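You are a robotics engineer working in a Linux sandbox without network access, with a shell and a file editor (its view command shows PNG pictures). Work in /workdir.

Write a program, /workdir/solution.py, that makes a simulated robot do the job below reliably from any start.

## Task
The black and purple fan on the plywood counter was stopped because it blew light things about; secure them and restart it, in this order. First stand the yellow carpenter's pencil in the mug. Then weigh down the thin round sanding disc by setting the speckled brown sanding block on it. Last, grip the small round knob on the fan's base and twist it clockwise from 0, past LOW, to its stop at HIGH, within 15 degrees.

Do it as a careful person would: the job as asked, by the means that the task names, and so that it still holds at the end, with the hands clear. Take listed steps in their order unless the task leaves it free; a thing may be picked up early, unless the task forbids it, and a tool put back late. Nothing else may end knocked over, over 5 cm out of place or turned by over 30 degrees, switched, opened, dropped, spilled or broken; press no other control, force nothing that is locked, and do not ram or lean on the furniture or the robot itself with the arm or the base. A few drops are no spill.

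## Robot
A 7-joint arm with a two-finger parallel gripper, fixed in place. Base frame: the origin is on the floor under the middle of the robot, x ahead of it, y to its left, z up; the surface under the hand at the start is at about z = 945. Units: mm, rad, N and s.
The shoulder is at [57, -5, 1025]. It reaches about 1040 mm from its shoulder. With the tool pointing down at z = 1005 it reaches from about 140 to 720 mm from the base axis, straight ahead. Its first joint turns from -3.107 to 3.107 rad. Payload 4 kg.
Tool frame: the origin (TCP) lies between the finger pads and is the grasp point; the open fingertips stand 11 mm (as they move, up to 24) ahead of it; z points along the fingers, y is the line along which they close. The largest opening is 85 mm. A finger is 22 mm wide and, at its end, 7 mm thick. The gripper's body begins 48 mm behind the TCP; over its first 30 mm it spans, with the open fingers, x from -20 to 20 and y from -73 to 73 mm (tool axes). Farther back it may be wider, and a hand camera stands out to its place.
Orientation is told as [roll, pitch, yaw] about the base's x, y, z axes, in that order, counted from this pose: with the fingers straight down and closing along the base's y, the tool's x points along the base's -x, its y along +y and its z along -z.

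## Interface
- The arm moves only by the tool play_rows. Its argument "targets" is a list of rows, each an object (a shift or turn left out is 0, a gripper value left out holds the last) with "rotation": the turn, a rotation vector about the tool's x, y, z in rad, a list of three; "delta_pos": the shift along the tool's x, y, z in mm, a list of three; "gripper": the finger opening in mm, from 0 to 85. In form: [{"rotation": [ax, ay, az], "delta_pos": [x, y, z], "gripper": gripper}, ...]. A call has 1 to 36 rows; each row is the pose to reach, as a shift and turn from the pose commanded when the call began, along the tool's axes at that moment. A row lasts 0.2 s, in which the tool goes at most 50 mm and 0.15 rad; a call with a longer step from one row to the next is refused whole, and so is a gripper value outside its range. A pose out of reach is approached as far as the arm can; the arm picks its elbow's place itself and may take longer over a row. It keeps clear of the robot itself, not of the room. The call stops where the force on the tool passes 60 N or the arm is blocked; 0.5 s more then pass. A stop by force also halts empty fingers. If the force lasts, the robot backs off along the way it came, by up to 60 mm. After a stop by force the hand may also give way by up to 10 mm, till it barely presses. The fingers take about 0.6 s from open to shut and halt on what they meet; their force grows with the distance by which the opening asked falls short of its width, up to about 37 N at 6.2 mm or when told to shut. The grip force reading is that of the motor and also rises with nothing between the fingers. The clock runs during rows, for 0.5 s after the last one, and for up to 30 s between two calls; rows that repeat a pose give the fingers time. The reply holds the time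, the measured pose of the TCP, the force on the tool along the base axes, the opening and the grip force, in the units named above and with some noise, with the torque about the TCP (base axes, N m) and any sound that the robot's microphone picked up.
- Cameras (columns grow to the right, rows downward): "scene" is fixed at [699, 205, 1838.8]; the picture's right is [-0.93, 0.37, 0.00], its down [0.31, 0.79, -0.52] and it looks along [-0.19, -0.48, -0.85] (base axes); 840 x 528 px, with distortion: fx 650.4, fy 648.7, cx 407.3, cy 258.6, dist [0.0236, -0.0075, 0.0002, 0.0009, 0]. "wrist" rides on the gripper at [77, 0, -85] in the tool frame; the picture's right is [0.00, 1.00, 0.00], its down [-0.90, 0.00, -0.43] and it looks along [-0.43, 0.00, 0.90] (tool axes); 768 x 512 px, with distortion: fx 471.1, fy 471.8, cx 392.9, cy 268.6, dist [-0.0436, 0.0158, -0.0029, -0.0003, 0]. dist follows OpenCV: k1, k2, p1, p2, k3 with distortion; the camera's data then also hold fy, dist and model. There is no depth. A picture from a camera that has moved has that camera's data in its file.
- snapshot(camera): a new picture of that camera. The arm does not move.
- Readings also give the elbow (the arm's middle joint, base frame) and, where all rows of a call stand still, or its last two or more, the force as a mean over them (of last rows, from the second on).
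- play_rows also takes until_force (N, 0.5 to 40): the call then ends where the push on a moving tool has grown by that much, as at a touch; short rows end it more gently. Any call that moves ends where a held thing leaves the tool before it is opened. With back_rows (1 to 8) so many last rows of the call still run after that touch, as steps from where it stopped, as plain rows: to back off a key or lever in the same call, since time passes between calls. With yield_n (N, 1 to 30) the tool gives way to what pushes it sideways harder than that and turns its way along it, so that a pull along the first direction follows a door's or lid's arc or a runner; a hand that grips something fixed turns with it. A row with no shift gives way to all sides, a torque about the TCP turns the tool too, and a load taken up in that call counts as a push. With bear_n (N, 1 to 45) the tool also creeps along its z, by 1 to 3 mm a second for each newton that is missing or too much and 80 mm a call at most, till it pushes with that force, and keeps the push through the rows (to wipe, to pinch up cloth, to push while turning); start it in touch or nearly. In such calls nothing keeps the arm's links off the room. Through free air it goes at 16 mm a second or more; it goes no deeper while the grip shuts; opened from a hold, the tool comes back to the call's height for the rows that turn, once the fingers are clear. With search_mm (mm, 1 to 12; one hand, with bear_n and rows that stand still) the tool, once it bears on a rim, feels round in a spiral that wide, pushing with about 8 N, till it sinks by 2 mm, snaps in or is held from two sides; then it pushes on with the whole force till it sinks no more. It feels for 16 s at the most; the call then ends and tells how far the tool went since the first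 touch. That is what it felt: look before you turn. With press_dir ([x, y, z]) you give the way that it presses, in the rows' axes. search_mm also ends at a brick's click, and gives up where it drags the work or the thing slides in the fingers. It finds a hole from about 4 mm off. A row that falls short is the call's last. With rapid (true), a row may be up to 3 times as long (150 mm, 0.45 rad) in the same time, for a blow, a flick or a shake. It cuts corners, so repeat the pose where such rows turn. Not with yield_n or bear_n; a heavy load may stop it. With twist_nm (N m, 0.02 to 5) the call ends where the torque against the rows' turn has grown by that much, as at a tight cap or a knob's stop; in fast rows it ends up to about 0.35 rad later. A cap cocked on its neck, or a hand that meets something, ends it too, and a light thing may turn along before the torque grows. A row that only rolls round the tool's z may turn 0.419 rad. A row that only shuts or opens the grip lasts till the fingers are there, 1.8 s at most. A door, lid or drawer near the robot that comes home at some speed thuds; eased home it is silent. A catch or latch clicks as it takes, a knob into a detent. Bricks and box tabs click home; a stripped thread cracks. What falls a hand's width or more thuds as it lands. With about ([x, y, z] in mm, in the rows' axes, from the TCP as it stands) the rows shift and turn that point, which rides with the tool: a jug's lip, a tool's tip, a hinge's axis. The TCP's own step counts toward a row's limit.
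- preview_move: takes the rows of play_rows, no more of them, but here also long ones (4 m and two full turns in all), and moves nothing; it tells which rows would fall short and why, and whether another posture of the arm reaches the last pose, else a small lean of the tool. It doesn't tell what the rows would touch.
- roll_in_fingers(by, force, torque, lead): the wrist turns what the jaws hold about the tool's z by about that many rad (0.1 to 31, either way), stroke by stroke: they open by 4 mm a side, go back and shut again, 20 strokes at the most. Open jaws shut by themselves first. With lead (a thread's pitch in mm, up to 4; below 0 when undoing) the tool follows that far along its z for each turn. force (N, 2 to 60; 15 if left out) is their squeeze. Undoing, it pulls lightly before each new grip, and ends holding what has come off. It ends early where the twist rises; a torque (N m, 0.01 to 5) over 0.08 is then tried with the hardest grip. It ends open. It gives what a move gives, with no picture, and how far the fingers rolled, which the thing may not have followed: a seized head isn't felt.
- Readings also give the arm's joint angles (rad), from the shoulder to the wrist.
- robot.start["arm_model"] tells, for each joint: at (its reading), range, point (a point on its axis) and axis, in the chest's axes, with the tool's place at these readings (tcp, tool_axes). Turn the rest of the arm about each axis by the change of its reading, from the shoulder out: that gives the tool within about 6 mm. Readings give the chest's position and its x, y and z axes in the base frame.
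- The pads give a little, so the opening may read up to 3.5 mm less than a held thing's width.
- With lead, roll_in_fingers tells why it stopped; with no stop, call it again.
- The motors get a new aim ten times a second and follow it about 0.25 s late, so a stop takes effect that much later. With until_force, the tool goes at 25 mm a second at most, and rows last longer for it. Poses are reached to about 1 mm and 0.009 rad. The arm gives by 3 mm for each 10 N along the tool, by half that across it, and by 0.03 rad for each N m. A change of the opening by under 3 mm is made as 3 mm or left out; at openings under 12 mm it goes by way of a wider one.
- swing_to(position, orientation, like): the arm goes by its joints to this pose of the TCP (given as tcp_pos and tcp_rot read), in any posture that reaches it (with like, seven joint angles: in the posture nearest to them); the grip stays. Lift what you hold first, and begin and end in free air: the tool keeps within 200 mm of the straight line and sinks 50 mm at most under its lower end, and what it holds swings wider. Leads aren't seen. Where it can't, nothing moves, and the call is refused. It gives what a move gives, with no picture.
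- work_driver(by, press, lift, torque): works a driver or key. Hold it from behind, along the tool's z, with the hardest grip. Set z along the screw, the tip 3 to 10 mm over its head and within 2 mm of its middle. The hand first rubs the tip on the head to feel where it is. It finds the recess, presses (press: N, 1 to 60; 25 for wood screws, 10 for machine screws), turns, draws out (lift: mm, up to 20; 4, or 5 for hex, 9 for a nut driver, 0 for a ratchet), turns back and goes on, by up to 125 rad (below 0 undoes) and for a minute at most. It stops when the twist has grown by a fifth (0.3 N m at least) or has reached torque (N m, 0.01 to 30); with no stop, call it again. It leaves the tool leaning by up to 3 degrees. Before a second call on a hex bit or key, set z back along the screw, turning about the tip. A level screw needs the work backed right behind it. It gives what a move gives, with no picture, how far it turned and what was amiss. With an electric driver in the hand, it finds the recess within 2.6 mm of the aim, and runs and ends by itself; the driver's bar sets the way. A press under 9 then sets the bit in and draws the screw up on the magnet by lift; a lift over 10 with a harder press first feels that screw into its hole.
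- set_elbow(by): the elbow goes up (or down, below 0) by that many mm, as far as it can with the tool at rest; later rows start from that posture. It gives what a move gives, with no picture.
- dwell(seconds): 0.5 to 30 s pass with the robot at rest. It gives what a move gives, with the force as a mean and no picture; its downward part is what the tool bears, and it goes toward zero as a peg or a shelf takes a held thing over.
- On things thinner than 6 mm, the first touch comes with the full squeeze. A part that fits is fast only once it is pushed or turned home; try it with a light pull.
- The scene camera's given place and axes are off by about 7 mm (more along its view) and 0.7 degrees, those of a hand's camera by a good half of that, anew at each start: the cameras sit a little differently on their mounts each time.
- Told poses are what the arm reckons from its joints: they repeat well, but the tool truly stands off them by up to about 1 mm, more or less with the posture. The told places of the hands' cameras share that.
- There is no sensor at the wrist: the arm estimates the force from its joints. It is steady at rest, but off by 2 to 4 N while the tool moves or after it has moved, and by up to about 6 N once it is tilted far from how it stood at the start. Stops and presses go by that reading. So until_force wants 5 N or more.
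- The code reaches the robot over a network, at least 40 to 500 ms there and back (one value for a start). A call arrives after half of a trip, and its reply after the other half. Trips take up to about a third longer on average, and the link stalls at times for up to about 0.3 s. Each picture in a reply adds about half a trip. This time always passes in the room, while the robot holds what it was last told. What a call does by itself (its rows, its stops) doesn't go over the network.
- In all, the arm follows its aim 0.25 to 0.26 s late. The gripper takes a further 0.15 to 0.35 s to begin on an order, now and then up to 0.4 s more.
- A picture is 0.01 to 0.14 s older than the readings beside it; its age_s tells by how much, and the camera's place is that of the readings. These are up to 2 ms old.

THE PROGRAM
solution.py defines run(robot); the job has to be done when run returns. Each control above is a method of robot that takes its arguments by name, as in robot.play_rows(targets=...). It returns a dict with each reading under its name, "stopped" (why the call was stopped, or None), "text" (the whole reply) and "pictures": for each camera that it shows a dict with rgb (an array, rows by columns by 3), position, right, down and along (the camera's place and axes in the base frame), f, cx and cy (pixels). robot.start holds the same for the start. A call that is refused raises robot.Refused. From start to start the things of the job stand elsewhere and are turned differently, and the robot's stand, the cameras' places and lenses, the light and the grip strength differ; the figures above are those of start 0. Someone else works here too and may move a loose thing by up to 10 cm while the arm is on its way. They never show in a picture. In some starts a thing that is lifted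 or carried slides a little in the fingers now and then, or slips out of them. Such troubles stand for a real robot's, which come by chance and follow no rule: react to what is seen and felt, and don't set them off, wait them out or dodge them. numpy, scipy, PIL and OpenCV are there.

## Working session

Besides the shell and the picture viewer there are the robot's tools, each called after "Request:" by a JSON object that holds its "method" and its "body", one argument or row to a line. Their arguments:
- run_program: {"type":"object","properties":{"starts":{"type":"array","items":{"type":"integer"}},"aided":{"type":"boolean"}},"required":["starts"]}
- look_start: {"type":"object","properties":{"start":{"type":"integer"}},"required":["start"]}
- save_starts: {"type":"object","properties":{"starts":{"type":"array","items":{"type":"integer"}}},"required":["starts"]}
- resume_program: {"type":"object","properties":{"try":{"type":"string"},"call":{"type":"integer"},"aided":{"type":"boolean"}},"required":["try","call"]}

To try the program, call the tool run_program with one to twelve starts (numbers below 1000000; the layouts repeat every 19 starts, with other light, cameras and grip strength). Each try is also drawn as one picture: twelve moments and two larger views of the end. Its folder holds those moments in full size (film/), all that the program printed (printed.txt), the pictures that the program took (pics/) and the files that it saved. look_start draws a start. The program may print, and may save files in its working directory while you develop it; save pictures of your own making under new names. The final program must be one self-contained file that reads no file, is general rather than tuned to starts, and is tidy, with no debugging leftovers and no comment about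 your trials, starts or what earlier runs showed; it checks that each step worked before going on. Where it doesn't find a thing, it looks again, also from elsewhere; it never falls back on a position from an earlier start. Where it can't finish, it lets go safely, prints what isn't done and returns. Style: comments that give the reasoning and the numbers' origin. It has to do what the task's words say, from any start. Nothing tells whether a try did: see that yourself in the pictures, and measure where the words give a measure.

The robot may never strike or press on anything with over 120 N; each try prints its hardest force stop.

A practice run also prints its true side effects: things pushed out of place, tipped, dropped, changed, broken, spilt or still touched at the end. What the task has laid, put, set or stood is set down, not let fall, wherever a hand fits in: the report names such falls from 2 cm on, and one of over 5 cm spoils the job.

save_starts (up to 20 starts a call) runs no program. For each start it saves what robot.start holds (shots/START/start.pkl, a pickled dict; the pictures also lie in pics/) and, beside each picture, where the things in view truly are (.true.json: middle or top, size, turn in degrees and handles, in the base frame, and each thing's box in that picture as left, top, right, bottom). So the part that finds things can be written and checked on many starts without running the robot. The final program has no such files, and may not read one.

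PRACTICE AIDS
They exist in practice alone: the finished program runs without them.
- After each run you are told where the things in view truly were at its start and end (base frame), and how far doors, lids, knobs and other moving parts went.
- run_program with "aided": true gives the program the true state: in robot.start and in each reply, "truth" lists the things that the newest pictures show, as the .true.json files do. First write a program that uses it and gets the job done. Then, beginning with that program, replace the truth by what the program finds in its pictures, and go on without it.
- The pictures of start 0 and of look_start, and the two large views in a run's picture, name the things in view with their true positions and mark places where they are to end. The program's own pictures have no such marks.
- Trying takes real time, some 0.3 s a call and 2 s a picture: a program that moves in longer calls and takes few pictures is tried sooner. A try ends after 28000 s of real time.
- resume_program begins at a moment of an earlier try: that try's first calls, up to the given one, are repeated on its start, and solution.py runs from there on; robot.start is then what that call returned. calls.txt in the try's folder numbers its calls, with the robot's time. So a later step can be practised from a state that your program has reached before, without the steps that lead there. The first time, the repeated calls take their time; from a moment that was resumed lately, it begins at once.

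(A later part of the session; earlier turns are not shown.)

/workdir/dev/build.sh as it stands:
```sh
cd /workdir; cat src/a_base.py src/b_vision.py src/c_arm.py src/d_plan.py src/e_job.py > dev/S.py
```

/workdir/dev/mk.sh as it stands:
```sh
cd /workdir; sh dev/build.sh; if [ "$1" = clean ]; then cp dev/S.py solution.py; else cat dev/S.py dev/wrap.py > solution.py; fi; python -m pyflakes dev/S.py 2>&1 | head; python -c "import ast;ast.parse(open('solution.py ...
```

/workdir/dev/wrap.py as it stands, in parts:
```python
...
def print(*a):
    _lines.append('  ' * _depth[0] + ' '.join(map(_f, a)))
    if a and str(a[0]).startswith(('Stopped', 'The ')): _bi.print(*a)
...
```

```bash
cd /workdir && sed -n 230,500p src/e_job.py
```

```text
            height = arm.pose.p[2] - grasp.p[2]
            arm.ease(8)
            if height < 4 and arm.move(raised(grasp, height + 2), step=3) and 5 < arm.grip(0) < 20:
                self.carried, self.origin = "pencil", way
                self.take_hold(Hold([-11, 0, fingertip(PENCIL[1])] + 2.5 * pad_direction(lean - np.pi / 2),
                                    lean, PENCIL[0] - PINCH))
                arm.move(raised(grasp, 70), step=10)
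                return True
            arm.grip(opening)
        arm.move(above, step=10)
        return False

    def take_hold(self, hold):
        """Note how the pencil is held. Its point may be at either end, so both get room for it."""
        self.hold = hold
        along = np.arange(hold.length - PENCIL[0] - PENCIL_POINT, hold.length + PENCIL_POINT, 12)
        self.arm.load = np.c_[hold.pinch + np.outer(along, pad_direction(hold.angle)), np.full(len(along), 8)]

    def pencil_pose(self, R, height):
        """The pose that puts the yellow part's lower end at this height in the mug.

        That end passes the rim in the middle; lower down, the slanting pencil is centred as a whole.
        """
        along = R @ pad_direction(self.hold.angle)
        aside = (along / -along[2] + UP) * max(0, MUG_HEIGHT - height) / 2
        return Pose(self.spots["mug"].at + height * UP + aside - R @ self.hold.pinch - self.hold.length * along, R)

    def pencil_drop(self, azimuth, slant):
        """Slanted so that it sinks against the rim away from the hand, and from the next step."""
        R = tool_axes(azimuth, self.hold.angle + slant - np.pi / 2)
        top = Spot(self.spots["mug"].at - 60 * heading(azimuth), 0)
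        in_the_way = sum(max(0, 1 - apart(top, self.spots[name]) / 220) for name in ("block", "disc"))
        poses = [self.pencil_pose(R, height) for height in (MUG_HEIGHT + 55, MUG_HEIGHT, MUG_FLOOR)]
        return Way([*poses, backed(poses[-1], 90)], hand_balls(36), abs(slant - deg(10)) * 3 + 2 * in_the_way)

    def insert_pencil(self):
        """Lower the held pencil into the mug; let go only if it stands on the bottom."""
        arm = self.arm
        hows = deg(grid(range(0, 360, 15), (10, 18)))
        for _ in range(4):                      # it may have turned in the fingers on the way
            way = self.plan.take([self.pencil_drop(*how) for how in hows], least=1)
            if way is None:
                return False
            planned = self.hold
            self.take_hold(find_held_pencil(*self.eyes.wrist(hide=False), planned, arm.opening) or planned)
            if abs(self.hold.angle - planned.angle) < deg(10):
                break
        R = way.poses[0].R
        above = self.pencil_pose(R, MUG_HEIGHT + 55)
        arm.move(above, step=10)
        # With the end 30 mm under the rim, the camera sees half of the mug: the end is either
        # inside it (within 27 mm of its middle) or, if someone has moved it, beside it.
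        if (arm.move(self.pencil_pose(R, MUG_HEIGHT + PENCIL_POINT + 5), step=5, until_force=TOUCH)
                and arm.move(self.pencil_pose(R, MUG_HEIGHT - 30), step=4, until_force=TOUCH)
                and self.is_at("mug", 27, share=0.3)):
            bottom = self.pencil_pose(R, MUG_FLOOR)
            # Point down it bears 22 mm early; the rim would stop it 87 mm early.
            if arm.touch(raised(bottom, -15), TOUCH) and arm.pose.p[2] - bottom.p[2] < 45:
                arm.grip(36)
                self.plan.pencil_lean = bearing(-R @ pad_direction(self.hold.angle))
                arm.move(backed(arm.aim, 90), step=12)
                return True
        arm.move(above, step=10)
        return False

    def stand_pencil(self):
        if self.pick_pencil():
            for _ in range(3):
                if self.insert_pencil():
                    return
                self.inspect("mug")
            self.put_back()

    # ------------------------------------------------------------ the block

    def block_lies(self):
        """Check: the block's middle is within 25 mm of the disc's, so four fifths or more rest on it."""
        picture = self.inspect("disc")
        block = find("block", picture, self.spots["disc"].at, 100)
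        if block:
            self.spots["block"] = block
        return block is not None and apart(block, self.spots["disc"]) < 25

    def block_pose(self, at, azimuth, lean, shift):
        """Across the block's width, shift mm ahead of its middle, the fingertips 5 mm above its foot."""
        height = 5 + fingertip(BLOCK[1]) * np.cos(lean) + 11 * np.sin(lean)
        return Pose(at + height * UP + (shift - 5 * np.sin(lean)) * heading(azimuth), tool_axes(azimuth, lean))

    def block_balls(self, lean, shift):
        """Balls in the tool frame that fill the held block."""
        pose = self.block_pose(np.zeros(3), 0.0, lean, shift)
        return np.c_[(grid((-40, 0, 40), (-16, 16), [15]) - pose.p) @ pose.R, np.full(6, 20)]

    def block_grasp(self, spot, end, lean, shift):
        """A lean of 45 degrees is liked best: the camera sees past the fingers, and the arm reaches far."""
        grasp = self.block_pose(spot.at, spot.yaw + end, lean, shift)
        return Way([raised(backed(grasp, 70), 40), raised(backed(grasp, 35), 20), raised(grasp, 60), grasp],
                   hand_balls(85), abs(lean - deg(45)) + abs(shift) / 40, (end, lean, shift))

    def block_drop(self, at, azimuth, lean, shift, cost=0.0):
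        down = self.block_pose(at, azimuth, lean, shift)
        return Way([raised(down, 50), raised(backed(down, 50), 30), down],
                   np.vstack([hand_balls(85), self.block_balls(lean, shift)]), cost)

    def drops_on_disc(self, lean, shift):
        """In the disc's middle; else 14 mm off it, away from the mug or toward the robot."""
        at = self.spots["disc"].at + DISC_THICKNESS * UP
        toward = self.plan.radial(at)
        offsets = [np.zeros(3), 14 * heading(bearing(at - self.spots["mug"].at)), -14 * heading(toward)]
        return [self.block_drop(at + offset, toward + swivel, lean, shift, np.linalg.norm(offset) / 10)
                for swivel in deg(np.arange(-105, 106, 15)) for offset in offsets]

    def drops_at(self, spot, lean, shift):
        return [self.block_drop(spot.at, spot.yaw + end, lean, shift) for end in (0, np.pi)]

    def block_grasps(self, spot, drops):
        """The ways to grasp the block at the spot after which one of the drops can follow."""
        ways = []
        for how in grid(deg([0, 15, 25, 32, 38, 45, 53]), (0, 15, 30, -15, -30)):
            grasps = self.plan.rank([self.block_grasp(spot, end, *how) for end in (0, np.pi)], ignore=["block"])
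            ends = grasps and self.plan.rank(drops(*how), ignore=["block"])
            if ends:
                ways += [way._replace(cost=way.cost + ends[0][0]) for _, way, _ in grasps]
        return ways

    def plan_block(self):
        """Grasps, and the drops that follow them: on the disc if that can be done in one go.

        A far disc needs a leaning hand, for which there may be no room at the
        block. The block is then first turned and shifted for a better grasp.
        """
        spot = self.spots["block"]
        ways = self.block_grasps(spot, self.drops_on_disc)
        if ways:
            return ways, self.drops_on_disc
        toward = heading(bearing(self.spots["disc"].at - spot.at))
        for shift, swivel in grid((40, 0, 80), deg([45, -45, 70, -70, 20, -20, 0])):
            rest = Spot(spot.at + shift * toward, self.plan.radial(spot.at) + swivel)
            drops = functools.partial(self.drops_at, rest)
            ways = self.block_grasps(spot, drops)
            if ways and self.block_grasps(rest, self.drops_on_disc):
                return ways, drops
        raise Unfinished("there is no room to grasp the block")

    def pick_block(self, ways):
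        """Lift the block; tells whether the fingers shut on its width (the pads give by 3.5 mm)."""
        arm = self.arm
        way = self.plan.take(ways, ignore=["block"])
        way = way and self.close_in("block", way, self.block_grasp)
        if way is None:
            return False
        grasp = way.poses[-1]
        # Only one end shows between the fingers, which places the block to about 10 mm.
        if arm.move(grasp, step=5, until_force=BUMP) and self.is_at("block", 15, share=0.3):
            if abs(arm.grip(0) - BLOCK[1]) < 5:
                self.carried, self.origin = "block", way
                arm.load = self.block_balls(*way.how[1:])
                del self.spots["block"]
                arm.move(raised(grasp, 60), step=10)
                return True
            arm.grip(85)
        arm.move(way.poses[0], step=10)
        return False

    def set_block(self, drops):
        """Lower the held block till it lies flat. It hides the disc, so the check comes afterwards."""
        arm = self.arm
        way = self.plan.take(drops(*self.origin.how[1:]))
        if way is None:
            return False
        above, clear, down = way.poses
        # It may hang lower than it was gripped, by nearly its own height.
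        if arm.touch(raised(down, -12), SETTLE) and arm.pose.p[2] - down.p[2] < BLOCK[2] + 10:
            arm.grip(85)
            arm.move(clear, step=12)
            self.spots["block"] = Spot(np.append(down.p[:2], COUNTER), bearing(down.R[:, 0]))
            return True
        arm.move(above, step=10)
        return False

    def weigh_disc(self):
        self.inspect("block")
        ways, drops = self.plan_block()
        if self.pick_block(ways) and not self.set_block(drops):
            self.put_back()

    # ------------------------------------------------------------ the knob

    def see_pointer(self, picture):
        """Read the knob. Its pointer also places the fan better than the base's rounded edges do."""
        fan = self.spots["fan"]
        pointer = find_pointer(picture, fan)
        if pointer:
            self.spots["fan"], self.pointer = Spot(pointer.at, fan.yaw), pointer.yaw - fan.yaw
        return pointer is not None

    def inspect_knob(self):
        if not self.see_pointer(self.inspect("fan")):
            self.search("fan")
            if not self.see_pointer(self.inspect("fan")):
                raise Unfinished("the fan's knob could not be seen")

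    def knob_is_high(self):
        """The pointer is read to 4 degrees, so this keeps within the 15 that are allowed."""
        return self.pointer - POINTER_AT_HIGH < deg(8)

    def knob_pose(self, swivel, lean):
        """The head overhangs the knob, so the hand comes from the front, nearly level."""
        fan = self.spots["fan"]
        R = tool_axes(fan.yaw + swivel, lean)
        return Pose(fan.at + KNOB_WAIST * UP - 12 * R[:, 2], R)

    def knob_stroke(self, first, span, lean):
        """A swing of the hand round the knob, as wide as the fan's yoke and the other things allow."""
        arc = [self.knob_pose(swivel, lean) for swivel in np.linspace(first, first - span, 5)]
        return Way([raised(backed(arc[2], 130), 70), raised(backed(arc[0], 65), 10), *arc, backed(arc[-1], 65)],
                   hand_balls(50), (deg(44) - span) * 2 + abs(2 * first - span) + abs(lean - deg(75)) * 3,
                   (first, span, lean))

    def turn_knob(self):
        """Grip, swing clockwise, let go and swing back, reading the pointer before each grip.

        The torque limit is well over what the detents need, and guards the knob if it jams.
        """
        arm = self.arm
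        self.inspect_knob()
        hows = deg(grid((21, 16, 8, 0, -8), (42, 32, 22, 14), (62, 68, 75, 82)))
        way = self.plan.take([self.knob_stroke(*how) for how in hows], least=3)
        if way is None:
            raise Unfinished("there is no room to reach the knob")
        first, span, lean = way.how

        def look():
            return self.see_pointer(self.eyes.wrist(hide=False)[0])

        arm.grip(50)
        if look() and arm.move(self.knob_stroke(*way.how).poses[1], step=10, until_force=BUMP):
            stroke = span
            for _ in range(int(deg(120) / span) + 4):
                if not (look() and stroke == span
                        and arm.move(self.knob_pose(first, lean), step=6, until_force=BUMP) and look()):
                    break
                # The fan slides easily, so the last stroke aims only 3 degrees past the stop.
                stroke = min(span, self.pointer - POINTER_AT_HIGH + deg(3))
                if stroke > 0 and abs(arm.grip(0) - KNOB_WIDTH) < 6:
                    arm.move(self.knob_pose(first - stroke, lean), step=10, twist_nm=0.9)
                arm.grip(50)
            arm.move(raised(backed(arm.aim, 65), 10), step=10)
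        arm.move(way.poses[0], step=15)


def run(robot):
    """Do the steps in their order. The fan is only started once both things are seen to be secure."""
    job = Job(robot)
    steps = [("stand the pencil in the mug", job.pencil_stands, job.stand_pencil),
             ("set the block on the disc", job.block_lies, job.weigh_disc),
             ("turn the knob to HIGH", job.knob_is_high, job.turn_knob)]
    try:
        job.look_around()
        while steps:
            job.insist(*steps[0][1:])
            steps.pop(0)
    except (Unfinished, robot.Refused) as reason:
        print(f"Stopped: {reason}. Not done: {'; '.join(step[0] for step in steps)}.")
    job.withdraw()
```

```bash
cd /workdir && sh dev/mk.sh clean && cp solution.py dev/final_d.py && wc -l solution.py && awk 'length>120' solution.py | wc -l; grep -n -i "truth\|open(\|pickle\|imwrite\|np.load\|start [0-9]\|trial\|debug" solution.py
```

```text
python3.13: No module named pyflakes
1325 dev/S.py
1325 solution.py
0
```

Request:
{"method": "run_program", "body": {
  "starts": [409,410,411,412,413,414,415,416,417,418]
}}

```text
start 409: the program ran to its end; ended at 232 s after 90 calls; force stops 0; side effects: none; picture: runs/038_start409/film.png
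truly, at the start (base frame, mm): carpenter pencil middle [210.0, -398.0, 948.0], turned -124.0 degrees; mug middle [322.0, -301.0, 992.0], turned -46.0 degrees; sanding block middle [356.0, -697.0, 960.0], turned -31.0 degrees; spare sanding disc middle [588.0, -721.0, 946.0], turned 104.0 degrees; jobsite fan speed dial middle [192.0, -916.0, 995.0], turned to 0.0 degrees (shut 0.0, open 120.0)
truly, at the end (base frame, mm): carpenter pencil middle [323.0, -278.0, 1018.0], turned 35.0 degrees; mug middle [322.0, -301.0, 992.0], turned -46.0 degrees; sanding block middle [591.0, -722.0, 962.0], turned -54.0 degrees; spare sanding disc middle [588.0, -721.0, 946.0], turned 104.0 degrees; jobsite fan speed dial middle [191.0, -916.0, 995.0], turned to 120.0 degrees (shut 0.0, open 120.0)
truly, parts that move: jobsite fan speed dial turns from 0 (shut) to 120 (open) degrees: 0 at the start, 0 to 120 on the way, 120 at the end; jobsite fan rotor turns from 0 (shut) to 360 (open) degrees: 0 at the start, 0 to 218252 on the way, 218252 at the end; jobsite fan head turns from -20 (shut) to 60 (open) degrees: 27 at the start, 27 to 27.2 on the way, 27.2 at the end; jobsite fan battery release catch turns from 0 (shut) to 14 (open) degrees: -0 at the start, -0 to -0 on the way, -0 at the end

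start 410: the program ran to its end; ended at 235 s after 102 calls; force stops 0; side effects: none; picture: runs/038_start410/film.png
truly, at the start (base frame, mm): carpenter pencil middle [392.0, -247.0, 948.0], turned 69.0 degrees; mug middle [432.0, 107.0, 992.0], turned -6.0 degrees; sanding block middle [506.0, -174.0, 960.0], turned 26.0 degrees; spare sanding disc middle [582.0, -26.0, 946.0], turned 173.0 degrees; jobsite fan speed dial middle [620.0, -512.0, 995.0], turned to 0.0 degrees (shut 0.0, open 120.0)
truly, at the end (base frame, mm): carpenter pencil middle [416.0, 133.0, 1031.0], turned -92.0 degrees; mug middle [432.0, 107.0, 992.0], turned -6.0 degrees; sanding block middle [582.0, -27.0, 962.0], turned 27.0 degrees; spare sanding disc middle [582.0, -26.0, 946.0], turned 173.0 degrees; jobsite fan speed dial middle [620.0, -511.0, 995.0], turned to 120.0 degrees (shut 0.0, open 120.0); jobsite fan rotor middle [671.0, -539.0, 1201.0], turned to 235854.6 degrees (shut 0.0, open 360.0)
truly, parts that move: jobsite fan speed dial turns from 0 (shut) to 120 (open) degrees: 0 at the start, 0 to 120 on the way, 120 at the end; jobsite fan rotor turns from 0 (shut) to 360 (open) degrees: 0 at the start, 0 to 235855 on the way, 235855 at the end; jobsite fan head turns from -20 (shut) to 60 (open) degrees: 27 at the start, 27 to 27.2 on the way, 27.2 at the end; jobsite fan battery release catch turns from 0 (shut) to 14 (open) degrees: -0 at the start, -0 to -0 on the way, -0 at the end

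start 411: the program ran to its end; ended at 243 s after 111 calls; force stops 0; side effects: none; picture: runs/038_start411/film.png
truly, at the start (base frame, mm): carpenter pencil middle [441.0, -344.0, 948.0], turned 95.0 degrees; mug middle [461.0, -83.0, 992.0], turned 23.0 degrees; sanding block middle [627.0, -259.0, 960.0], turned 88.0 degrees; spare sanding disc middle [653.0, -123.0, 946.0], turned -107.0 degrees; jobsite fan speed dial middle [601.0, -512.0, 995.0], turned to 0.0 degrees (shut 0.0, open 120.0)
truly, at the end (base frame, mm): carpenter pencil middle [447.0, -77.0, 1016.0], turned 79.0 degrees; mug middle [462.0, -83.0, 992.0], turned 23.0 degrees; sanding block middle [657.0, -124.0, 962.0], turned 153.0 degrees; spare sanding disc middle [653.0, -123.0, 946.0], turned -107.0 degrees; jobsite fan speed dial middle [601.0, -511.0, 995.0], turned to 120.0 degrees (shut 0.0, open 120.0); jobsite fan rotor middle [652.0, -539.0, 1201.0], turned to 226182.4 degrees (shut 0.0, open 360.0); jobsite fan head middle [659.0, -542.0, 1197.0], turned to 27.2 degrees (shut -20.0, open 60.0)
truly, parts that move: jobsite fan speed dial turns from 0 (shut) to 120 (open) degrees: 0 at the start, 0 to 120 on the way, 120 at the end; jobsite fan rotor turns from 0 (shut) to 360 (open) degrees: 0 at the start, 0 to 226182 on the way, 226182 at the end; jobsite fan head turns from -20 (shut) to 60 (open) degrees: 27 at the start, 27 to 27.2 on the way, 27.2 at the end; jobsite fan battery release catch turns from 0 (shut) to 14 (open) degrees: -0 at the start, -0 to -0 on the way, -0 at the end

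start 412: the program ran to its end; ended at 205 s after 89 calls; force stops 0; side effects: none; picture: runs/038_start412/film.png
truly, at the start (base frame, mm): carpenter pencil middle [372.0, -313.0, 948.0], turned -119.0 degrees; mug middle [496.0, 40.0, 992.0], turned -65.0 degrees; sanding block middle [599.0, -186.0, 960.0], turned -64.0 degrees; spare sanding disc middle [753.0, -167.0, 946.0], turned 38.0 degrees; jobsite fan speed dial middle [552.0, -512.0, 995.0], turned to 0.0 degrees (shut 0.0, open 120.0)
truly, at the end (base frame, mm): carpenter pencil middle [494.0, 79.0, 1031.0], turned -100.0 degrees; mug middle [496.0, 40.0, 992.0], turned -65.0 degrees; sanding block middle [753.0, -169.0, 962.0], turned -44.0 degrees; spare sanding disc middle [753.0, -167.0, 946.0], turned 38.0 degrees; jobsite fan speed dial middle [552.0, -511.0, 995.0], turned to 120.0 degrees (shut 0.0, open 120.0); jobsite fan rotor middle [603.0, -539.0, 1201.0], turned to 222081.2 degrees (shut 0.0, open 360.0); jobsite fan head middle [610.0, -542.0, 1197.0], turned to 27.2 degrees (shut -20.0, open 60.0)
truly, parts that move: jobsite fan speed dial turns from 0 (shut) to 120 (open) degrees: 0 at the start, 0 to 120 on the way, 120 at the end; jobsite fan rotor turns from 0 (shut) to 360 (open) degrees: 0 at the start, 0 to 222081 on the way, 222081 at the end; jobsite fan head turns from -20 (shut) to 60 (open) degrees: 27 at the start, 27 to 27.2 on the way, 27.2 at the end; jobsite fan battery release catch turns from 0 (shut) to 14 (open) degrees: -0 at the start, -0 to -0 on the way, -0 at the end

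start 413: the program ran to its end; ended at 190 s after 83 calls; force stops 0; side effects: none; picture: runs/038_start413/film.png
truly, at the start (base frame, mm): carpenter pencil middle [427.0, -306.0, 948.0], turned -62.0 degrees; mug middle [767.0, 79.0, 992.0], turned 109.0 degrees; sanding block middle [677.0, -150.0, 960.0], turned -7.0 degrees; spare sanding disc middle [864.0, -76.0, 946.0], turned 167.0 degrees; jobsite fan speed dial middle [838.0, -512.0, 995.0], turned to 0.0 degrees (shut 0.0, open 120.0)
truly, at the end (base frame, mm): carpenter pencil middle [791.0, 79.0, 1031.0], turned -137.0 degrees; mug middle [767.0, 79.0, 992.0], turned 109.0 degrees; sanding block middle [866.0, -75.0, 962.0], turned -5.0 degrees; spare sanding disc middle [864.0, -76.0, 946.0], turned 167.0 degrees; jobsite fan speed dial middle [838.0, -511.0, 995.0], turned to 119.6 degrees (shut 0.0, open 120.0)
truly, parts that move: jobsite fan speed dial turns from 0 (shut) to 120 (open) degrees: 0 at the start, 0 to 119.6 on the way, 119.6 at the end; jobsite fan rotor turns from 0 (shut) to 360 (open) degrees: 0 at the start, 0 to 173446 on the way, 173446 at the end; jobsite fan head turns from -20 (shut) to 60 (open) degrees: 27 at the start, 27 to 27.2 on the way, 27.2 at the end; jobsite fan battery release catch turns from 0 (shut) to 14 (open) degrees: -0 at the start, -0 to -0 on the way, -0 at the end

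start 414: the program ran to its end; ended at 218 s after 94 calls; force stops 0; side effects: none; picture: runs/038_start414/film.png
truly, at the start (base frame, mm): carpenter pencil middle [352.0, -306.0, 948.0], turned 59.0 degrees; mug middle [534.0, -119.0, 992.0], turned -78.0 degrees; sanding block middle [519.0, -255.0, 960.0], turned -79.0 degrees; spare sanding disc middle [626.0, 31.0, 946.0], turned 177.0 degrees; jobsite fan speed dial middle [594.0, -512.0, 995.0], turned to 0.0 degrees (shut 0.0, open 120.0)
truly, at the end (base frame, mm): carpenter pencil middle [536.0, -89.0, 1015.0], turned 61.0 degrees; mug middle [534.0, -119.0, 992.0], turned -78.0 degrees; sanding block middle [625.0, 32.0, 962.0], turned -13.0 degrees; spare sanding disc middle [626.0, 31.0, 946.0], turned 177.0 degrees; jobsite fan speed dial middle [594.0, -512.0, 995.0], turned to 120.0 degrees (shut 0.0, open 120.0); jobsite fan rotor middle [645.0, -539.0, 1201.0], turned to 229163.6 degrees (shut 0.0, open 360.0); jobsite fan head middle [652.0, -543.0, 1197.0], turned to 27.2 degrees (shut -20.0, open 60.0)
truly, parts that move: jobsite fan speed dial turns from 0 (shut) to 120 (open) degrees: 0 at the start, 0 to 120 on the way, 120 at the end; jobsite fan rotor turns from 0 (shut) to 360 (open) degrees: 0 at the start, 0 to 229164 on the way, 229164 at the end; jobsite fan head turns from -20 (shut) to 60 (open) degrees: 27 at the start, 27 to 27.2 on the way, 27.2 at the end; jobsite fan battery release catch turns from 0 (shut) to 14 (open) degrees: -0 at the start, -0 to -0 on the way, -0 at the end

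start 415: the program ran to its end; ended at 229 s after 102 calls; force stops 0; side effects: none; picture: runs/038_start415/film.png
truly, at the start (base frame, mm): carpenter pencil middle [457.0, -290.0, 948.0], turned 68.0 degrees; mug middle [507.0, 31.0, 992.0], turned 71.0 degrees; sanding block middle [562.0, -320.0, 960.0], turned 88.0 degrees; spare sanding disc middle [697.0, -177.0, 946.0], turned -38.0 degrees; jobsite fan speed dial middle [654.0, -562.0, 995.0], turned to 0.0 degrees (shut 0.0, open 120.0)
truly, at the end (base frame, mm): carpenter pencil middle [503.0, 38.0, 1031.0], turned -103.0 degrees; mug middle [507.0, 31.0, 992.0], turned 71.0 degrees; sanding block middle [696.0, -176.0, 962.0], turned 134.0 degrees; spare sanding disc middle [697.0, -177.0, 946.0], turned -38.0 degrees; jobsite fan speed dial middle [653.0, -564.0, 995.0], turned to 120.0 degrees (shut 0.0, open 120.0); jobsite fan rotor middle [705.0, -590.0, 1201.0], turned to 229402.6 degrees (shut 0.0, open 360.0); jobsite fan head middle [711.0, -594.0, 1197.0], turned to 27.2 degrees (shut -20.0, open 60.0)
truly, parts that move: jobsite fan speed dial turns from 0 (shut) to 120 (open) degrees: 0 at the start, 0 to 120 on the way, 120 at the end; jobsite fan rotor turns from 0 (shut) to 360 (open) degrees: 0 at the start, 0 to 229403 on the way, 229403 at the end; jobsite fan head turns from -20 (shut) to 60 (open) degrees: 27 at the start, 27 to 27.2 on the way, 27.2 at the end; jobsite fan battery release catch turns from 0 (shut) to 14 (open) degrees: -0 at the start, -0 to -0 on the way, -0 at the end

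start 416: the program ran to its end; ended at 227 s after 90 calls; force stops 0; side effects: none; picture: runs/038_start416/film.png
truly, at the start (base frame, mm): carpenter pencil middle [454.0, -302.0, 948.0], turned 110.0 degrees; mug middle [506.0, -41.0, 992.0], turned -71.0 degrees; sanding block middle [645.0, -289.0, 960.0], turned -179.0 degrees; spare sanding disc middle [722.0, -78.0, 946.0], turned -151.0 degrees; jobsite fan speed dial middle [681.0, -512.0, 995.0], turned to 0.0 degrees (shut 0.0, open 120.0)
truly, at the end (base frame, mm): carpenter pencil middle [507.0, -13.0, 1016.0], turned 66.0 degrees; mug middle [506.0, -41.0, 992.0], turned -71.0 degrees; sanding block middle [726.0, -80.0, 962.0], turned -172.0 degrees; spare sanding disc middle [722.0, -78.0, 946.0], turned -151.0 degrees; jobsite fan speed dial middle [681.0, -513.0, 995.0], turned to 120.0 degrees (shut 0.0, open 120.0)
truly, parts that move: jobsite fan speed dial turns from 0 (shut) to 120 (open) degrees: 0 at the start, 0 to 120 on the way, 120 at the end; jobsite fan rotor turns from 0 (shut) to 360 (open) degrees: 0 at the start, 0 to 215494 on the way, 215494 at the end; jobsite fan head turns from -20 (shut) to 60 (open) degrees: 27 at the start, 27 to 27.2 on the way, 27.2 at the end; jobsite fan battery release catch turns from 0 (shut) to 14 (open) degrees: -0 at the start, -0 to -0 on the way, -0 at the end

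start 417: the program ran to its end; ended at 253 s after 96 calls; force stops 0; side effects: none; picture: runs/038_start417/film.png
truly, at the start (base frame, mm): carpenter pencil middle [35.0, -489.0, 948.0], turned -51.0 degrees; mug middle [500.0, -452.0, 992.0], turned 49.0 degrees; sanding block middle [224.0, -446.0, 960.0], turned 47.0 degrees; spare sanding disc middle [424.0, -600.0, 946.0], turned 149.0 degrees; jobsite fan speed dial middle [156.0, -880.0, 995.0], turned to 0.0 degrees (shut 0.0, open 120.0)
truly, at the end (base frame, mm): carpenter pencil middle [513.0, -463.0, 1031.0], turned -165.0 degrees; mug middle [500.0, -452.0, 992.0], turned 49.0 degrees; sanding block middle [426.0, -600.0, 962.0], turned 151.0 degrees; spare sanding disc middle [424.0, -600.0, 946.0], turned 149.0 degrees; jobsite fan speed dial middle [156.0, -879.0, 995.0], turned to 120.0 degrees (shut 0.0, open 120.0)
truly, parts that move: jobsite fan speed dial turns from 0 (shut) to 120 (open) degrees: 0 at the start, 0 to 120 on the way, 120 at the end; jobsite fan rotor turns from 0 (shut) to 360 (open) degrees: 0 at the start, 0 to 165202 on the way, 165202 at the end; jobsite fan head turns from -20 (shut) to 60 (open) degrees: 27 at the start, 27 to 27.2 on the way, 27.2 at the end; jobsite fan battery release catch turns from 0 (shut) to 14 (open) degrees: -0 at the start, -0 to -0 on the way, -0 at the end

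start 418: the program ran to its end; ended at 238 s after 99 calls; force stops 0; side effects: none; picture: runs/038_start418/film.png
truly, at the start (base frame, mm): carpenter pencil middle [614.0, -264.0, 948.0], turned -11.0 degrees; mug middle [628.0, -141.0, 992.0], turned -81.0 degrees; sanding block middle [472.0, -258.0, 960.0], turned 69.0 degrees; spare sanding disc middle [740.0, -127.0, 946.0], turned 180.0 degrees; jobsite fan speed dial middle [747.0, -539.0, 995.0], turned to 0.0 degrees (shut 0.0, open 120.0)
truly, at the end (base frame, mm): carpenter pencil middle [637.0, -102.0, 1031.0], turned -123.0 degrees; mug middle [628.0, -141.0, 992.0], turned -81.0 degrees; sanding block middle [754.0, -126.0, 962.0], turned 140.0 degrees; spare sanding disc middle [740.0, -127.0, 946.0], turned 180.0 degrees; jobsite fan speed dial middle [747.0, -539.0, 995.0], turned to 120.0 degrees (shut 0.0, open 120.0)
truly, parts that move: jobsite fan speed dial turns from 0 (shut) to 120 (open) degrees: 0 at the start, 0 to 120 on the way, 120 at the end; jobsite fan rotor turns from 0 (shut) to 360 (open) degrees: 0 at the start, 0 to 161752 on the way, 161752 at the end; jobsite fan head turns from -20 (shut) to 60 (open) degrees: 27 at the start, 27 to 27.2 on the way, 27.2 at the end; jobsite fan battery release catch turns from 0 (shut) to 14 (open) degrees: -0 at the start, -0 to -0 on the way, -0 at the end
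The block has slipped from the fingers; looking for it again.
```

```bash
cd /workdir && ls runs/038_start418 runs/038_start418/film && for i in 409 410 411 412 413 414 415 416 417 418; do echo "$i: $(cat runs/038_start$i/printed.txt | tr '\n' ' ')"; done; python -c "
from PIL import Image
im=Image.open('runs/038_start418/film.png'); print(im.size)"
```

```text
runs/038_start418:
calls.txt
film
film.png
pics
printed.txt
solution.py

runs/038_start418/film:
00_0s.png
01_20s.png
02_33s.png
03_53s.png
04_64s.png
05_82s.png
06_98s.png
07_118s.png
08_140s.png
09_175s.png
10_202s.png
11_238s.png
409: 
410: 
411: 
412: 
413: 
414: 
415: 
416: 
417: 
418: The block has slipped from the fingers; looking for it again. 
(1280, 1000)
```

View /workdir/runs/038_start418/film.png

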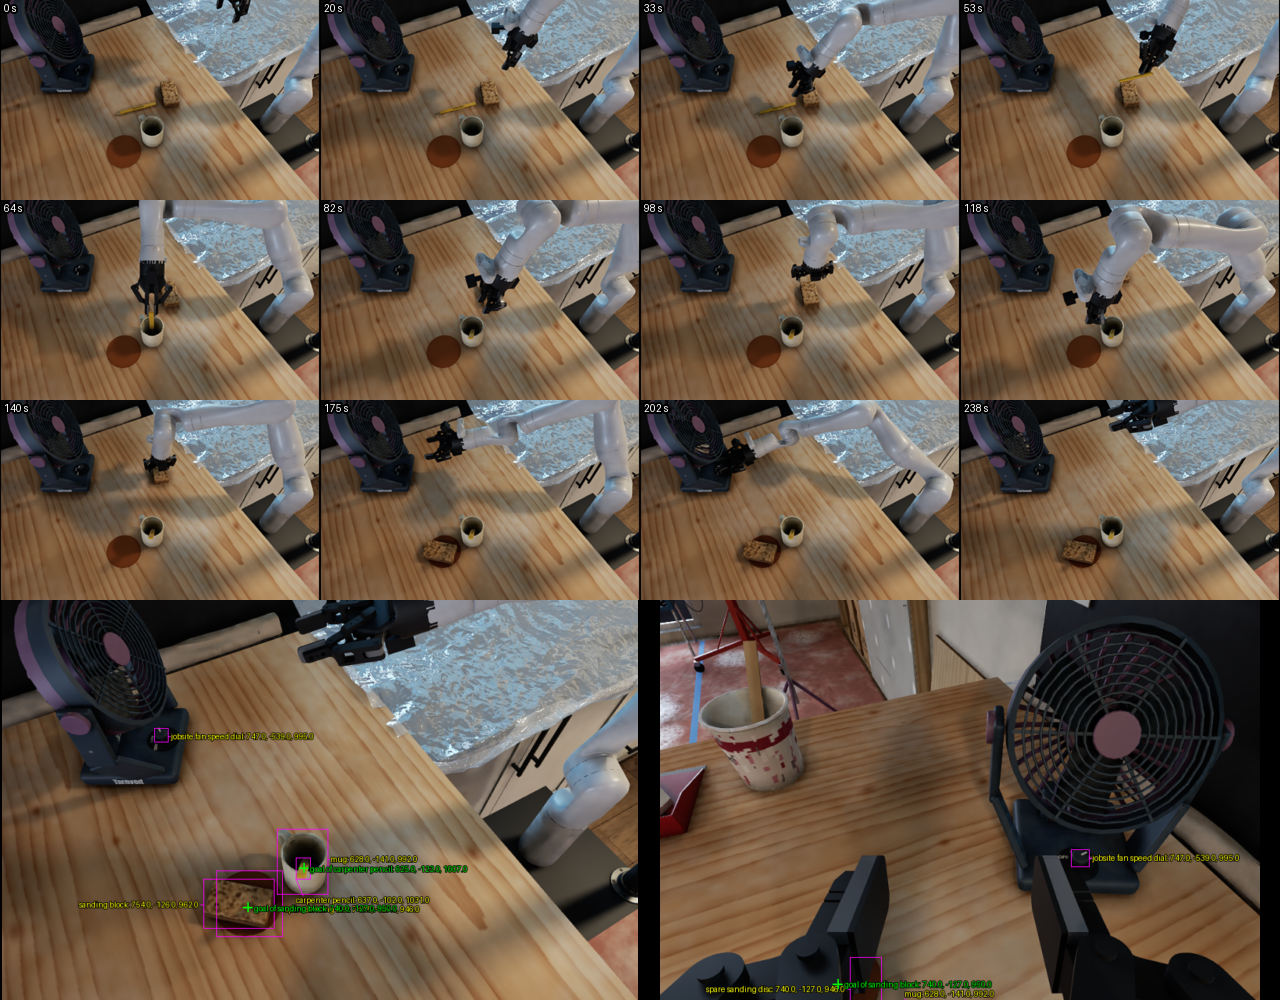

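Request:
{"method": "run_program", "body": {
  "starts": [419,420,421,422,423,424,425,426,427]
}}

```text
start 419: the program ran to its end; ended at 257 s after 104 calls; force stops 0; side effects: none; picture: runs/039_start419/film.png
truly, at the start (base frame, mm): carpenter pencil middle [441.0, -262.0, 948.0], turned -86.0 degrees; mug middle [520.0, 58.0, 992.0], turned -60.0 degrees; sanding block middle [515.0, -274.0, 960.0], turned -94.0 degrees; spare sanding disc middle [550.0, -139.0, 946.0], turned 177.0 degrees; jobsite fan speed dial middle [601.0, -512.0, 995.0], turned to 0.0 degrees (shut 0.0, open 120.0)
truly, at the end (base frame, mm): carpenter pencil middle [516.0, 98.0, 1031.0], turned -94.0 degrees; mug middle [520.0, 58.0, 992.0], turned -60.0 degrees; sanding block middle [553.0, -140.0, 962.0], turned -31.0 degrees; spare sanding disc middle [550.0, -139.0, 946.0], turned 177.0 degrees; jobsite fan speed dial middle [601.0, -514.0, 995.0], turned to 120.0 degrees (shut 0.0, open 120.0); jobsite fan rotor middle [652.0, -540.0, 1201.0], turned to 267022.2 degrees (shut 0.0, open 360.0); jobsite fan head middle [658.0, -544.0, 1197.0], turned to 27.3 degrees (shut -20.0, open 60.0)
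truly, parts that move: jobsite fan speed dial turns from 0 (shut) to 120 (open) degrees: 0 at the start, 0 to 120 on the way, 120 at the end; jobsite fan rotor turns from 0 (shut) to 360 (open) degrees: 0 at the start, 0 to 267022 on the way, 267022 at the end; jobsite fan head turns from -20 (shut) to 60 (open) degrees: 27 at the start, 27 to 27.3 on the way, 27.3 at the end; jobsite fan battery release catch turns from 0 (shut) to 14 (open) degrees: -0 at the start, -0 to -0 on the way, -0 at the end

start 420: the program ran to its end; ended at 234 s after 97 calls; force stops 0; side effects: none; picture: runs/039_start420/film.png
truly, at the start (base frame, mm): carpenter pencil middle [387.0, -260.0, 948.0], turned 110.0 degrees; mug middle [396.0, 113.0, 992.0], turned -151.0 degrees; sanding block middle [640.0, -267.0, 960.0], turned 103.0 degrees; spare sanding disc middle [662.0, -33.0, 946.0], turned 98.0 degrees; jobsite fan speed dial middle [654.0, -512.0, 995.0], turned to 0.0 degrees (shut 0.0, open 120.0)
truly, at the end (base frame, mm): carpenter pencil middle [412.0, 136.0, 1016.0], turned 95.0 degrees; mug middle [396.0, 113.0, 992.0], turned -151.0 degrees; sanding block middle [664.0, -35.0, 962.0], turned 162.0 degrees; spare sanding disc middle [662.0, -33.0, 946.0], turned 98.0 degrees; jobsite fan speed dial middle [654.0, -513.0, 995.0], turned to 120.0 degrees (shut 0.0, open 120.0)
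truly, parts that move: jobsite fan speed dial turns from 0 (shut) to 120 (open) degrees: 0 at the start, 0 to 120 on the way, 120 at the end; jobsite fan rotor turns from 0 (shut) to 360 (open) degrees: 0 at the start, 0 to 146244 on the way, 146244 at the end; jobsite fan head turns from -20 (shut) to 60 (open) degrees: 27 at the start, 27 to 27.2 on the way, 27.2 at the end; jobsite fan battery release catch turns from 0 (shut) to 14 (open) degrees: -0 at the start, -0 to -0 on the way, -0 at the end

start 421: the program ran to its end; ended at 309 s after 104 calls; force stops 0; side effects: none; picture: runs/039_start421/film.png
truly, at the start (base frame, mm): carpenter pencil middle [409.0, -255.0, 948.0], turned -97.0 degrees; mug middle [442.0, 73.0, 992.0], turned -42.0 degrees; sanding block middle [481.0, -245.0, 960.0], turned -86.0 degrees; spare sanding disc middle [734.0, -210.0, 946.0], turned 120.0 degrees; jobsite fan speed dial middle [560.0, -512.0, 995.0], turned to 0.0 degrees (shut 0.0, open 120.0)
truly, at the end (base frame, mm): carpenter pencil middle [426.0, 104.0, 1019.0], turned 97.0 degrees; mug middle [442.0, 73.0, 992.0], turned -42.0 degrees; sanding block middle [736.0, -209.0, 962.0], turned -48.0 degrees; spare sanding disc middle [734.0, -210.0, 946.0], turned 120.0 degrees; jobsite fan speed dial middle [560.0, -511.0, 995.0], turned to 120.0 degrees (shut 0.0, open 120.0); jobsite fan rotor middle [611.0, -538.0, 1201.0], turned to 283251.9 degrees (shut 0.0, open 360.0); jobsite fan head middle [618.0, -542.0, 1197.0], turned to 27.3 degrees (shut -20.0, open 60.0)
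truly, parts that move: jobsite fan speed dial turns from 0 (shut) to 120 (open) degrees: 0 at the start, 0 to 120 on the way, 120 at the end; jobsite fan rotor turns from 0 (shut) to 360 (open) degrees: 0 at the start, 0 to 283252 on the way, 283252 at the end; jobsite fan head turns from -20 (shut) to 60 (open) degrees: 27 at the start, 27 to 27.3 on the way, 27.3 at the end; jobsite fan battery release catch turns from 0 (shut) to 14 (open) degrees: -0 at the start, -0 to -0 on the way, -0 at the end
The block has slipped from the fingers; looking for it again.

start 422: the program ran to its end; ended at 235 s after 103 calls; force stops 0; side effects: none; picture: runs/039_start422/film.png
truly, at the start (base frame, mm): carpenter pencil middle [479.0, -356.0, 948.0], turned 66.0 degrees; mug middle [508.0, -142.0, 992.0], turned 1.0 degrees; sanding block middle [645.0, -170.0, 960.0], turned 172.0 degrees; spare sanding disc middle [861.0, -92.0, 946.0], turned 101.0 degrees; jobsite fan speed dial middle [699.0, -512.0, 995.0], turned to 0.0 degrees (shut 0.0, open 120.0)
truly, at the end (base frame, mm): carpenter pencil middle [493.0, -129.0, 1016.0], turned 71.0 degrees; mug middle [508.0, -142.0, 992.0], turned 1.0 degrees; sanding block middle [860.0, -91.0, 962.0], turned -172.0 degrees; spare sanding disc middle [861.0, -92.0, 946.0], turned 101.0 degrees; jobsite fan speed dial middle [699.0, -512.0, 995.0], turned to 120.0 degrees (shut 0.0, open 120.0); jobsite fan rotor middle [750.0, -539.0, 1201.0], turned to 174822.5 degrees (shut 0.0, open 360.0)
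truly, parts that move: jobsite fan speed dial turns from 0 (shut) to 120 (open) degrees: 0 at the start, 0 to 120 on the way, 120 at the end; jobsite fan rotor turns from 0 (shut) to 360 (open) degrees: 0 at the start, 0 to 174822 on the way, 174822 at the end; jobsite fan head turns from -20 (shut) to 60 (open) degrees: 27 at the start, 27 to 27.2 on the way, 27.2 at the end; jobsite fan battery release catch turns from 0 (shut) to 14 (open) degrees: -0 at the start, -0 to -0 on the way, -0 at the end

start 423: the program ran to its end; ended at 235 s after 90 calls; force stops 0; side effects: none; picture: runs/039_start423/film.png
truly, at the start (base frame, mm): carpenter pencil middle [177.0, -393.0, 948.0], turned 54.0 degrees; mug middle [376.0, -374.0, 992.0], turned -67.0 degrees; sanding block middle [271.0, -572.0, 960.0], turned -63.0 degrees; spare sanding disc middle [472.0, -706.0, 946.0], turned 65.0 degrees; jobsite fan speed dial middle [143.0, -867.0, 995.0], turned to 0.0 degrees (shut 0.0, open 120.0)
truly, at the end (base frame, mm): carpenter pencil middle [381.0, -353.0, 1015.0], turned 23.0 degrees; mug middle [376.0, -374.0, 992.0], turned -67.0 degrees; sanding block middle [475.0, -708.0, 962.0], turned -59.0 degrees; spare sanding disc middle [472.0, -706.0, 946.0], turned 65.0 degrees; jobsite fan speed dial middle [142.0, -867.0, 995.0], turned to 120.0 degrees (shut 0.0, open 120.0)
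truly, parts that move: jobsite fan speed dial turns from 0 (shut) to 120 (open) degrees: 0 at the start, 0 to 120 on the way, 120 at the end; jobsite fan rotor turns from 0 (shut) to 360 (open) degrees: 0 at the start, 0 to 229046 on the way, 229046 at the end; jobsite fan head turns from -20 (shut) to 60 (open) degrees: 27 at the start, 27 to 27.2 on the way, 27.2 at the end; jobsite fan battery release catch turns from 0 (shut) to 14 (open) degrees: -0 at the start, -0 to -0 on the way, -0 at the end

start 424: the program ran to its end; ended at 235 s after 103 calls; force stops 0; side effects: none; picture: runs/039_start424/film.png
truly, at the start (base frame, mm): carpenter pencil middle [397.0, -191.0, 948.0], turned 19.0 degrees; mug middle [402.0, 63.0, 992.0], turned 101.0 degrees; sanding block middle [579.0, -270.0, 960.0], turned 79.0 degrees; spare sanding disc middle [706.0, -244.0, 946.0], turned 110.0 degrees; jobsite fan speed dial middle [600.0, -512.0, 995.0], turned to 0.0 degrees (shut 0.0, open 120.0)
truly, at the end (base frame, mm): carpenter pencil middle [406.0, 70.0, 1031.0], turned -86.0 degrees; mug middle [402.0, 63.0, 992.0], turned 101.0 degrees; sanding block middle [707.0, -244.0, 962.0], turned 145.0 degrees; spare sanding disc middle [706.0, -244.0, 946.0], turned 110.0 degrees; jobsite fan speed dial middle [600.0, -513.0, 995.0], turned to 120.0 degrees (shut 0.0, open 120.0); jobsite fan rotor middle [651.0, -540.0, 1201.0], turned to 230502.5 degrees (shut 0.0, open 360.0); jobsite fan head middle [657.0, -544.0, 1197.0], turned to 27.3 degrees (shut -20.0, open 60.0)
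truly, parts that move: jobsite fan speed dial turns from 0 (shut) to 120 (open) degrees: 0 at the start, 0 to 120 on the way, 120 at the end; jobsite fan rotor turns from 0 (shut) to 360 (open) degrees: 0 at the start, 0 to 230502 on the way, 230502 at the end; jobsite fan head turns from -20 (shut) to 60 (open) degrees: 27 at the start, 27 to 27.3 on the way, 27.3 at the end; jobsite fan battery release catch turns from 0 (shut) to 14 (open) degrees: -0 at the start, -0 to -0 on the way, -0 at the end

start 425: the program ran to its end; ended at 286 s after 124 calls; force stops 0; side effects: none; picture: runs/039_start425/film.png
truly, at the start (base frame, mm): carpenter pencil middle [370.0, 467.0, 948.0], turned -90.0 degrees; mug middle [303.0, 477.0, 992.0], turned -94.0 degrees; sanding block middle [171.0, 586.0, 960.0], turned 89.0 degrees; spare sanding disc middle [35.0, 781.0, 946.0], turned 42.0 degrees; jobsite fan speed dial middle [562.0, 714.0, 995.0], turned to 0.0 degrees (shut 0.0, open 120.0)
truly, at the end (base frame, mm): carpenter pencil middle [271.0, 552.0, 1015.0], turned 19.0 degrees; mug middle [257.0, 530.0, 992.0], turned -95.0 degrees; sanding block middle [33.0, 782.0, 962.0], turned 107.0 degrees; spare sanding disc middle [35.0, 781.0, 946.0], turned 42.0 degrees; jobsite fan speed dial middle [563.0, 714.0, 995.0], turned to 120.0 degrees (shut 0.0, open 120.0); jobsite fan rotor middle [590.0, 765.0, 1201.0], turned to 230908.1 degrees (shut 0.0, open 360.0)
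truly, parts that move: jobsite fan speed dial turns from 0 (shut) to 120 (open) degrees: 0 at the start, 0 to 120 on the way, 120 at the end; jobsite fan rotor turns from 0 (shut) to 360 (open) degrees: 0 at the start, 0 to 230908 on the way, 230908 at the end; jobsite fan head turns from -20 (shut) to 60 (open) degrees: 27 at the start, 27 to 27.2 on the way, 27.2 at the end; jobsite fan battery release catch turns from 0 (shut) to 14 (open) degrees: -0 at the start, -0 to -0 on the way, -0 at the end

start 426: the program ran to its end; ended at 253 s after 105 calls; force stops 0; side effects: none; picture: runs/039_start426/film.png
truly, at the start (base frame, mm): carpenter pencil middle [326.0, -318.0, 948.0], turned -68.0 degrees; mug middle [392.0, -107.0, 992.0], turned -71.0 degrees; sanding block middle [456.0, -326.0, 960.0], turned 46.0 degrees; spare sanding disc middle [601.0, -208.0, 946.0], turned -174.0 degrees; jobsite fan speed dial middle [555.0, -562.0, 995.0], turned to 0.0 degrees (shut 0.0, open 120.0)
truly, at the end (base frame, mm): carpenter pencil middle [394.0, -67.0, 1031.0], turned -119.0 degrees; mug middle [392.0, -107.0, 992.0], turned -71.0 degrees; sanding block middle [601.0, -206.0, 962.0], turned -6.0 degrees; spare sanding disc middle [601.0, -208.0, 946.0], turned -175.0 degrees; jobsite fan speed dial middle [555.0, -561.0, 995.0], turned to 120.0 degrees (shut 0.0, open 120.0); jobsite fan rotor middle [606.0, -588.0, 1201.0], turned to 261457.7 degrees (shut 0.0, open 360.0); jobsite fan head middle [613.0, -592.0, 1197.0], turned to 27.3 degrees (shut -20.0, open 60.0)
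truly, parts that move: jobsite fan speed dial turns from 0 (shut) to 120 (open) degrees: 0 at the start, 0 to 120 on the way, 120 at the end; jobsite fan rotor turns from 0 (shut) to 360 (open) degrees: 0 at the start, 0 to 261458 on the way, 261458 at the end; jobsite fan head turns from -20 (shut) to 60 (open) degrees: 27 at the start, 27 to 27.3 on the way, 27.3 at the end; jobsite fan battery release catch turns from 0 (shut) to 14 (open) degrees: -0 at the start, -0 to -0 on the way, -0 at the end

start 427: the program ran to its end; ended at 255 s after 102 calls; force stops 0; side effects: none; picture: runs/039_start427/film.png
truly, at the start (base frame, mm): carpenter pencil middle [380.0, -184.0, 948.0], turned -85.0 degrees; mug middle [499.0, -253.0, 992.0], turned 98.0 degrees; sanding block middle [640.0, -307.0, 960.0], turned -152.0 degrees; spare sanding disc middle [719.0, -139.0, 946.0], turned 150.0 degrees; jobsite fan speed dial middle [694.0, -562.0, 995.0], turned to 0.0 degrees (shut 0.0, open 120.0)
truly, at the end (base frame, mm): carpenter pencil middle [499.0, -295.0, 1031.0], turned 77.0 degrees; mug middle [499.0, -253.0, 992.0], turned 98.0 degrees; sanding block middle [720.0, -139.0, 962.0], turned -162.0 degrees; spare sanding disc middle [719.0, -139.0, 946.0], turned 150.0 degrees; jobsite fan speed dial middle [694.0, -564.0, 995.0], turned to 120.0 degrees (shut 0.0, open 120.0)
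truly, parts that move: jobsite fan speed dial turns from 0 (shut) to 120 (open) degrees: 0 at the start, 0 to 120 on the way, 120 at the end; jobsite fan rotor turns from 0 (shut) to 360 (open) degrees: 0 at the start, 0 to 261972 on the way, 261972 at the end; jobsite fan head turns from -20 (shut) to 60 (open) degrees: 27 at the start, 27 to 27.3 on the way, 27.3 at the end; jobsite fan battery release catch turns from 0 (shut) to 14 (open) degrees: -0 at the start, -0 to -0 on the way, -0 at the end
```

```bash
cd /workdir && python -c "
from PIL import Image, ImageDraw
import glob
runs=sorted(glob.glob('runs/038_*')+glob.glob('runs/039_*'))
W,H=400,250
m=Image.new('RGB',(W*4,H*5))
for i,r in enumerate(runs):
    f=sorted(glob.glob(r+'/film/*.png'))[-1]
    im=Image.open(f).convert('RGB').resize((W,H),Image.LANCZOS)
    ImageDraw.Draw(im).text((4,4),r[-3:],fill='yellow')
    m.paste(im,(W*(i%4),H*(i//4)))
m.save('dev/ends.png'); print(len(runs))
"; grep -n -i "stop\|thud\|refus" runs/039_start425/calls.txt | head -20; head -5 runs/039_start425/calls.txt; for r in runs/038_* runs/039_*; do cmp -s $r/solution.py solution.py || echo differs $r; done
```

```text
19
1 0.1 s snapshot
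2 10.0 s swing_to
3 10.3 s snapshot
4 15.8 s swing_to
5 16.0 s snapshot
```

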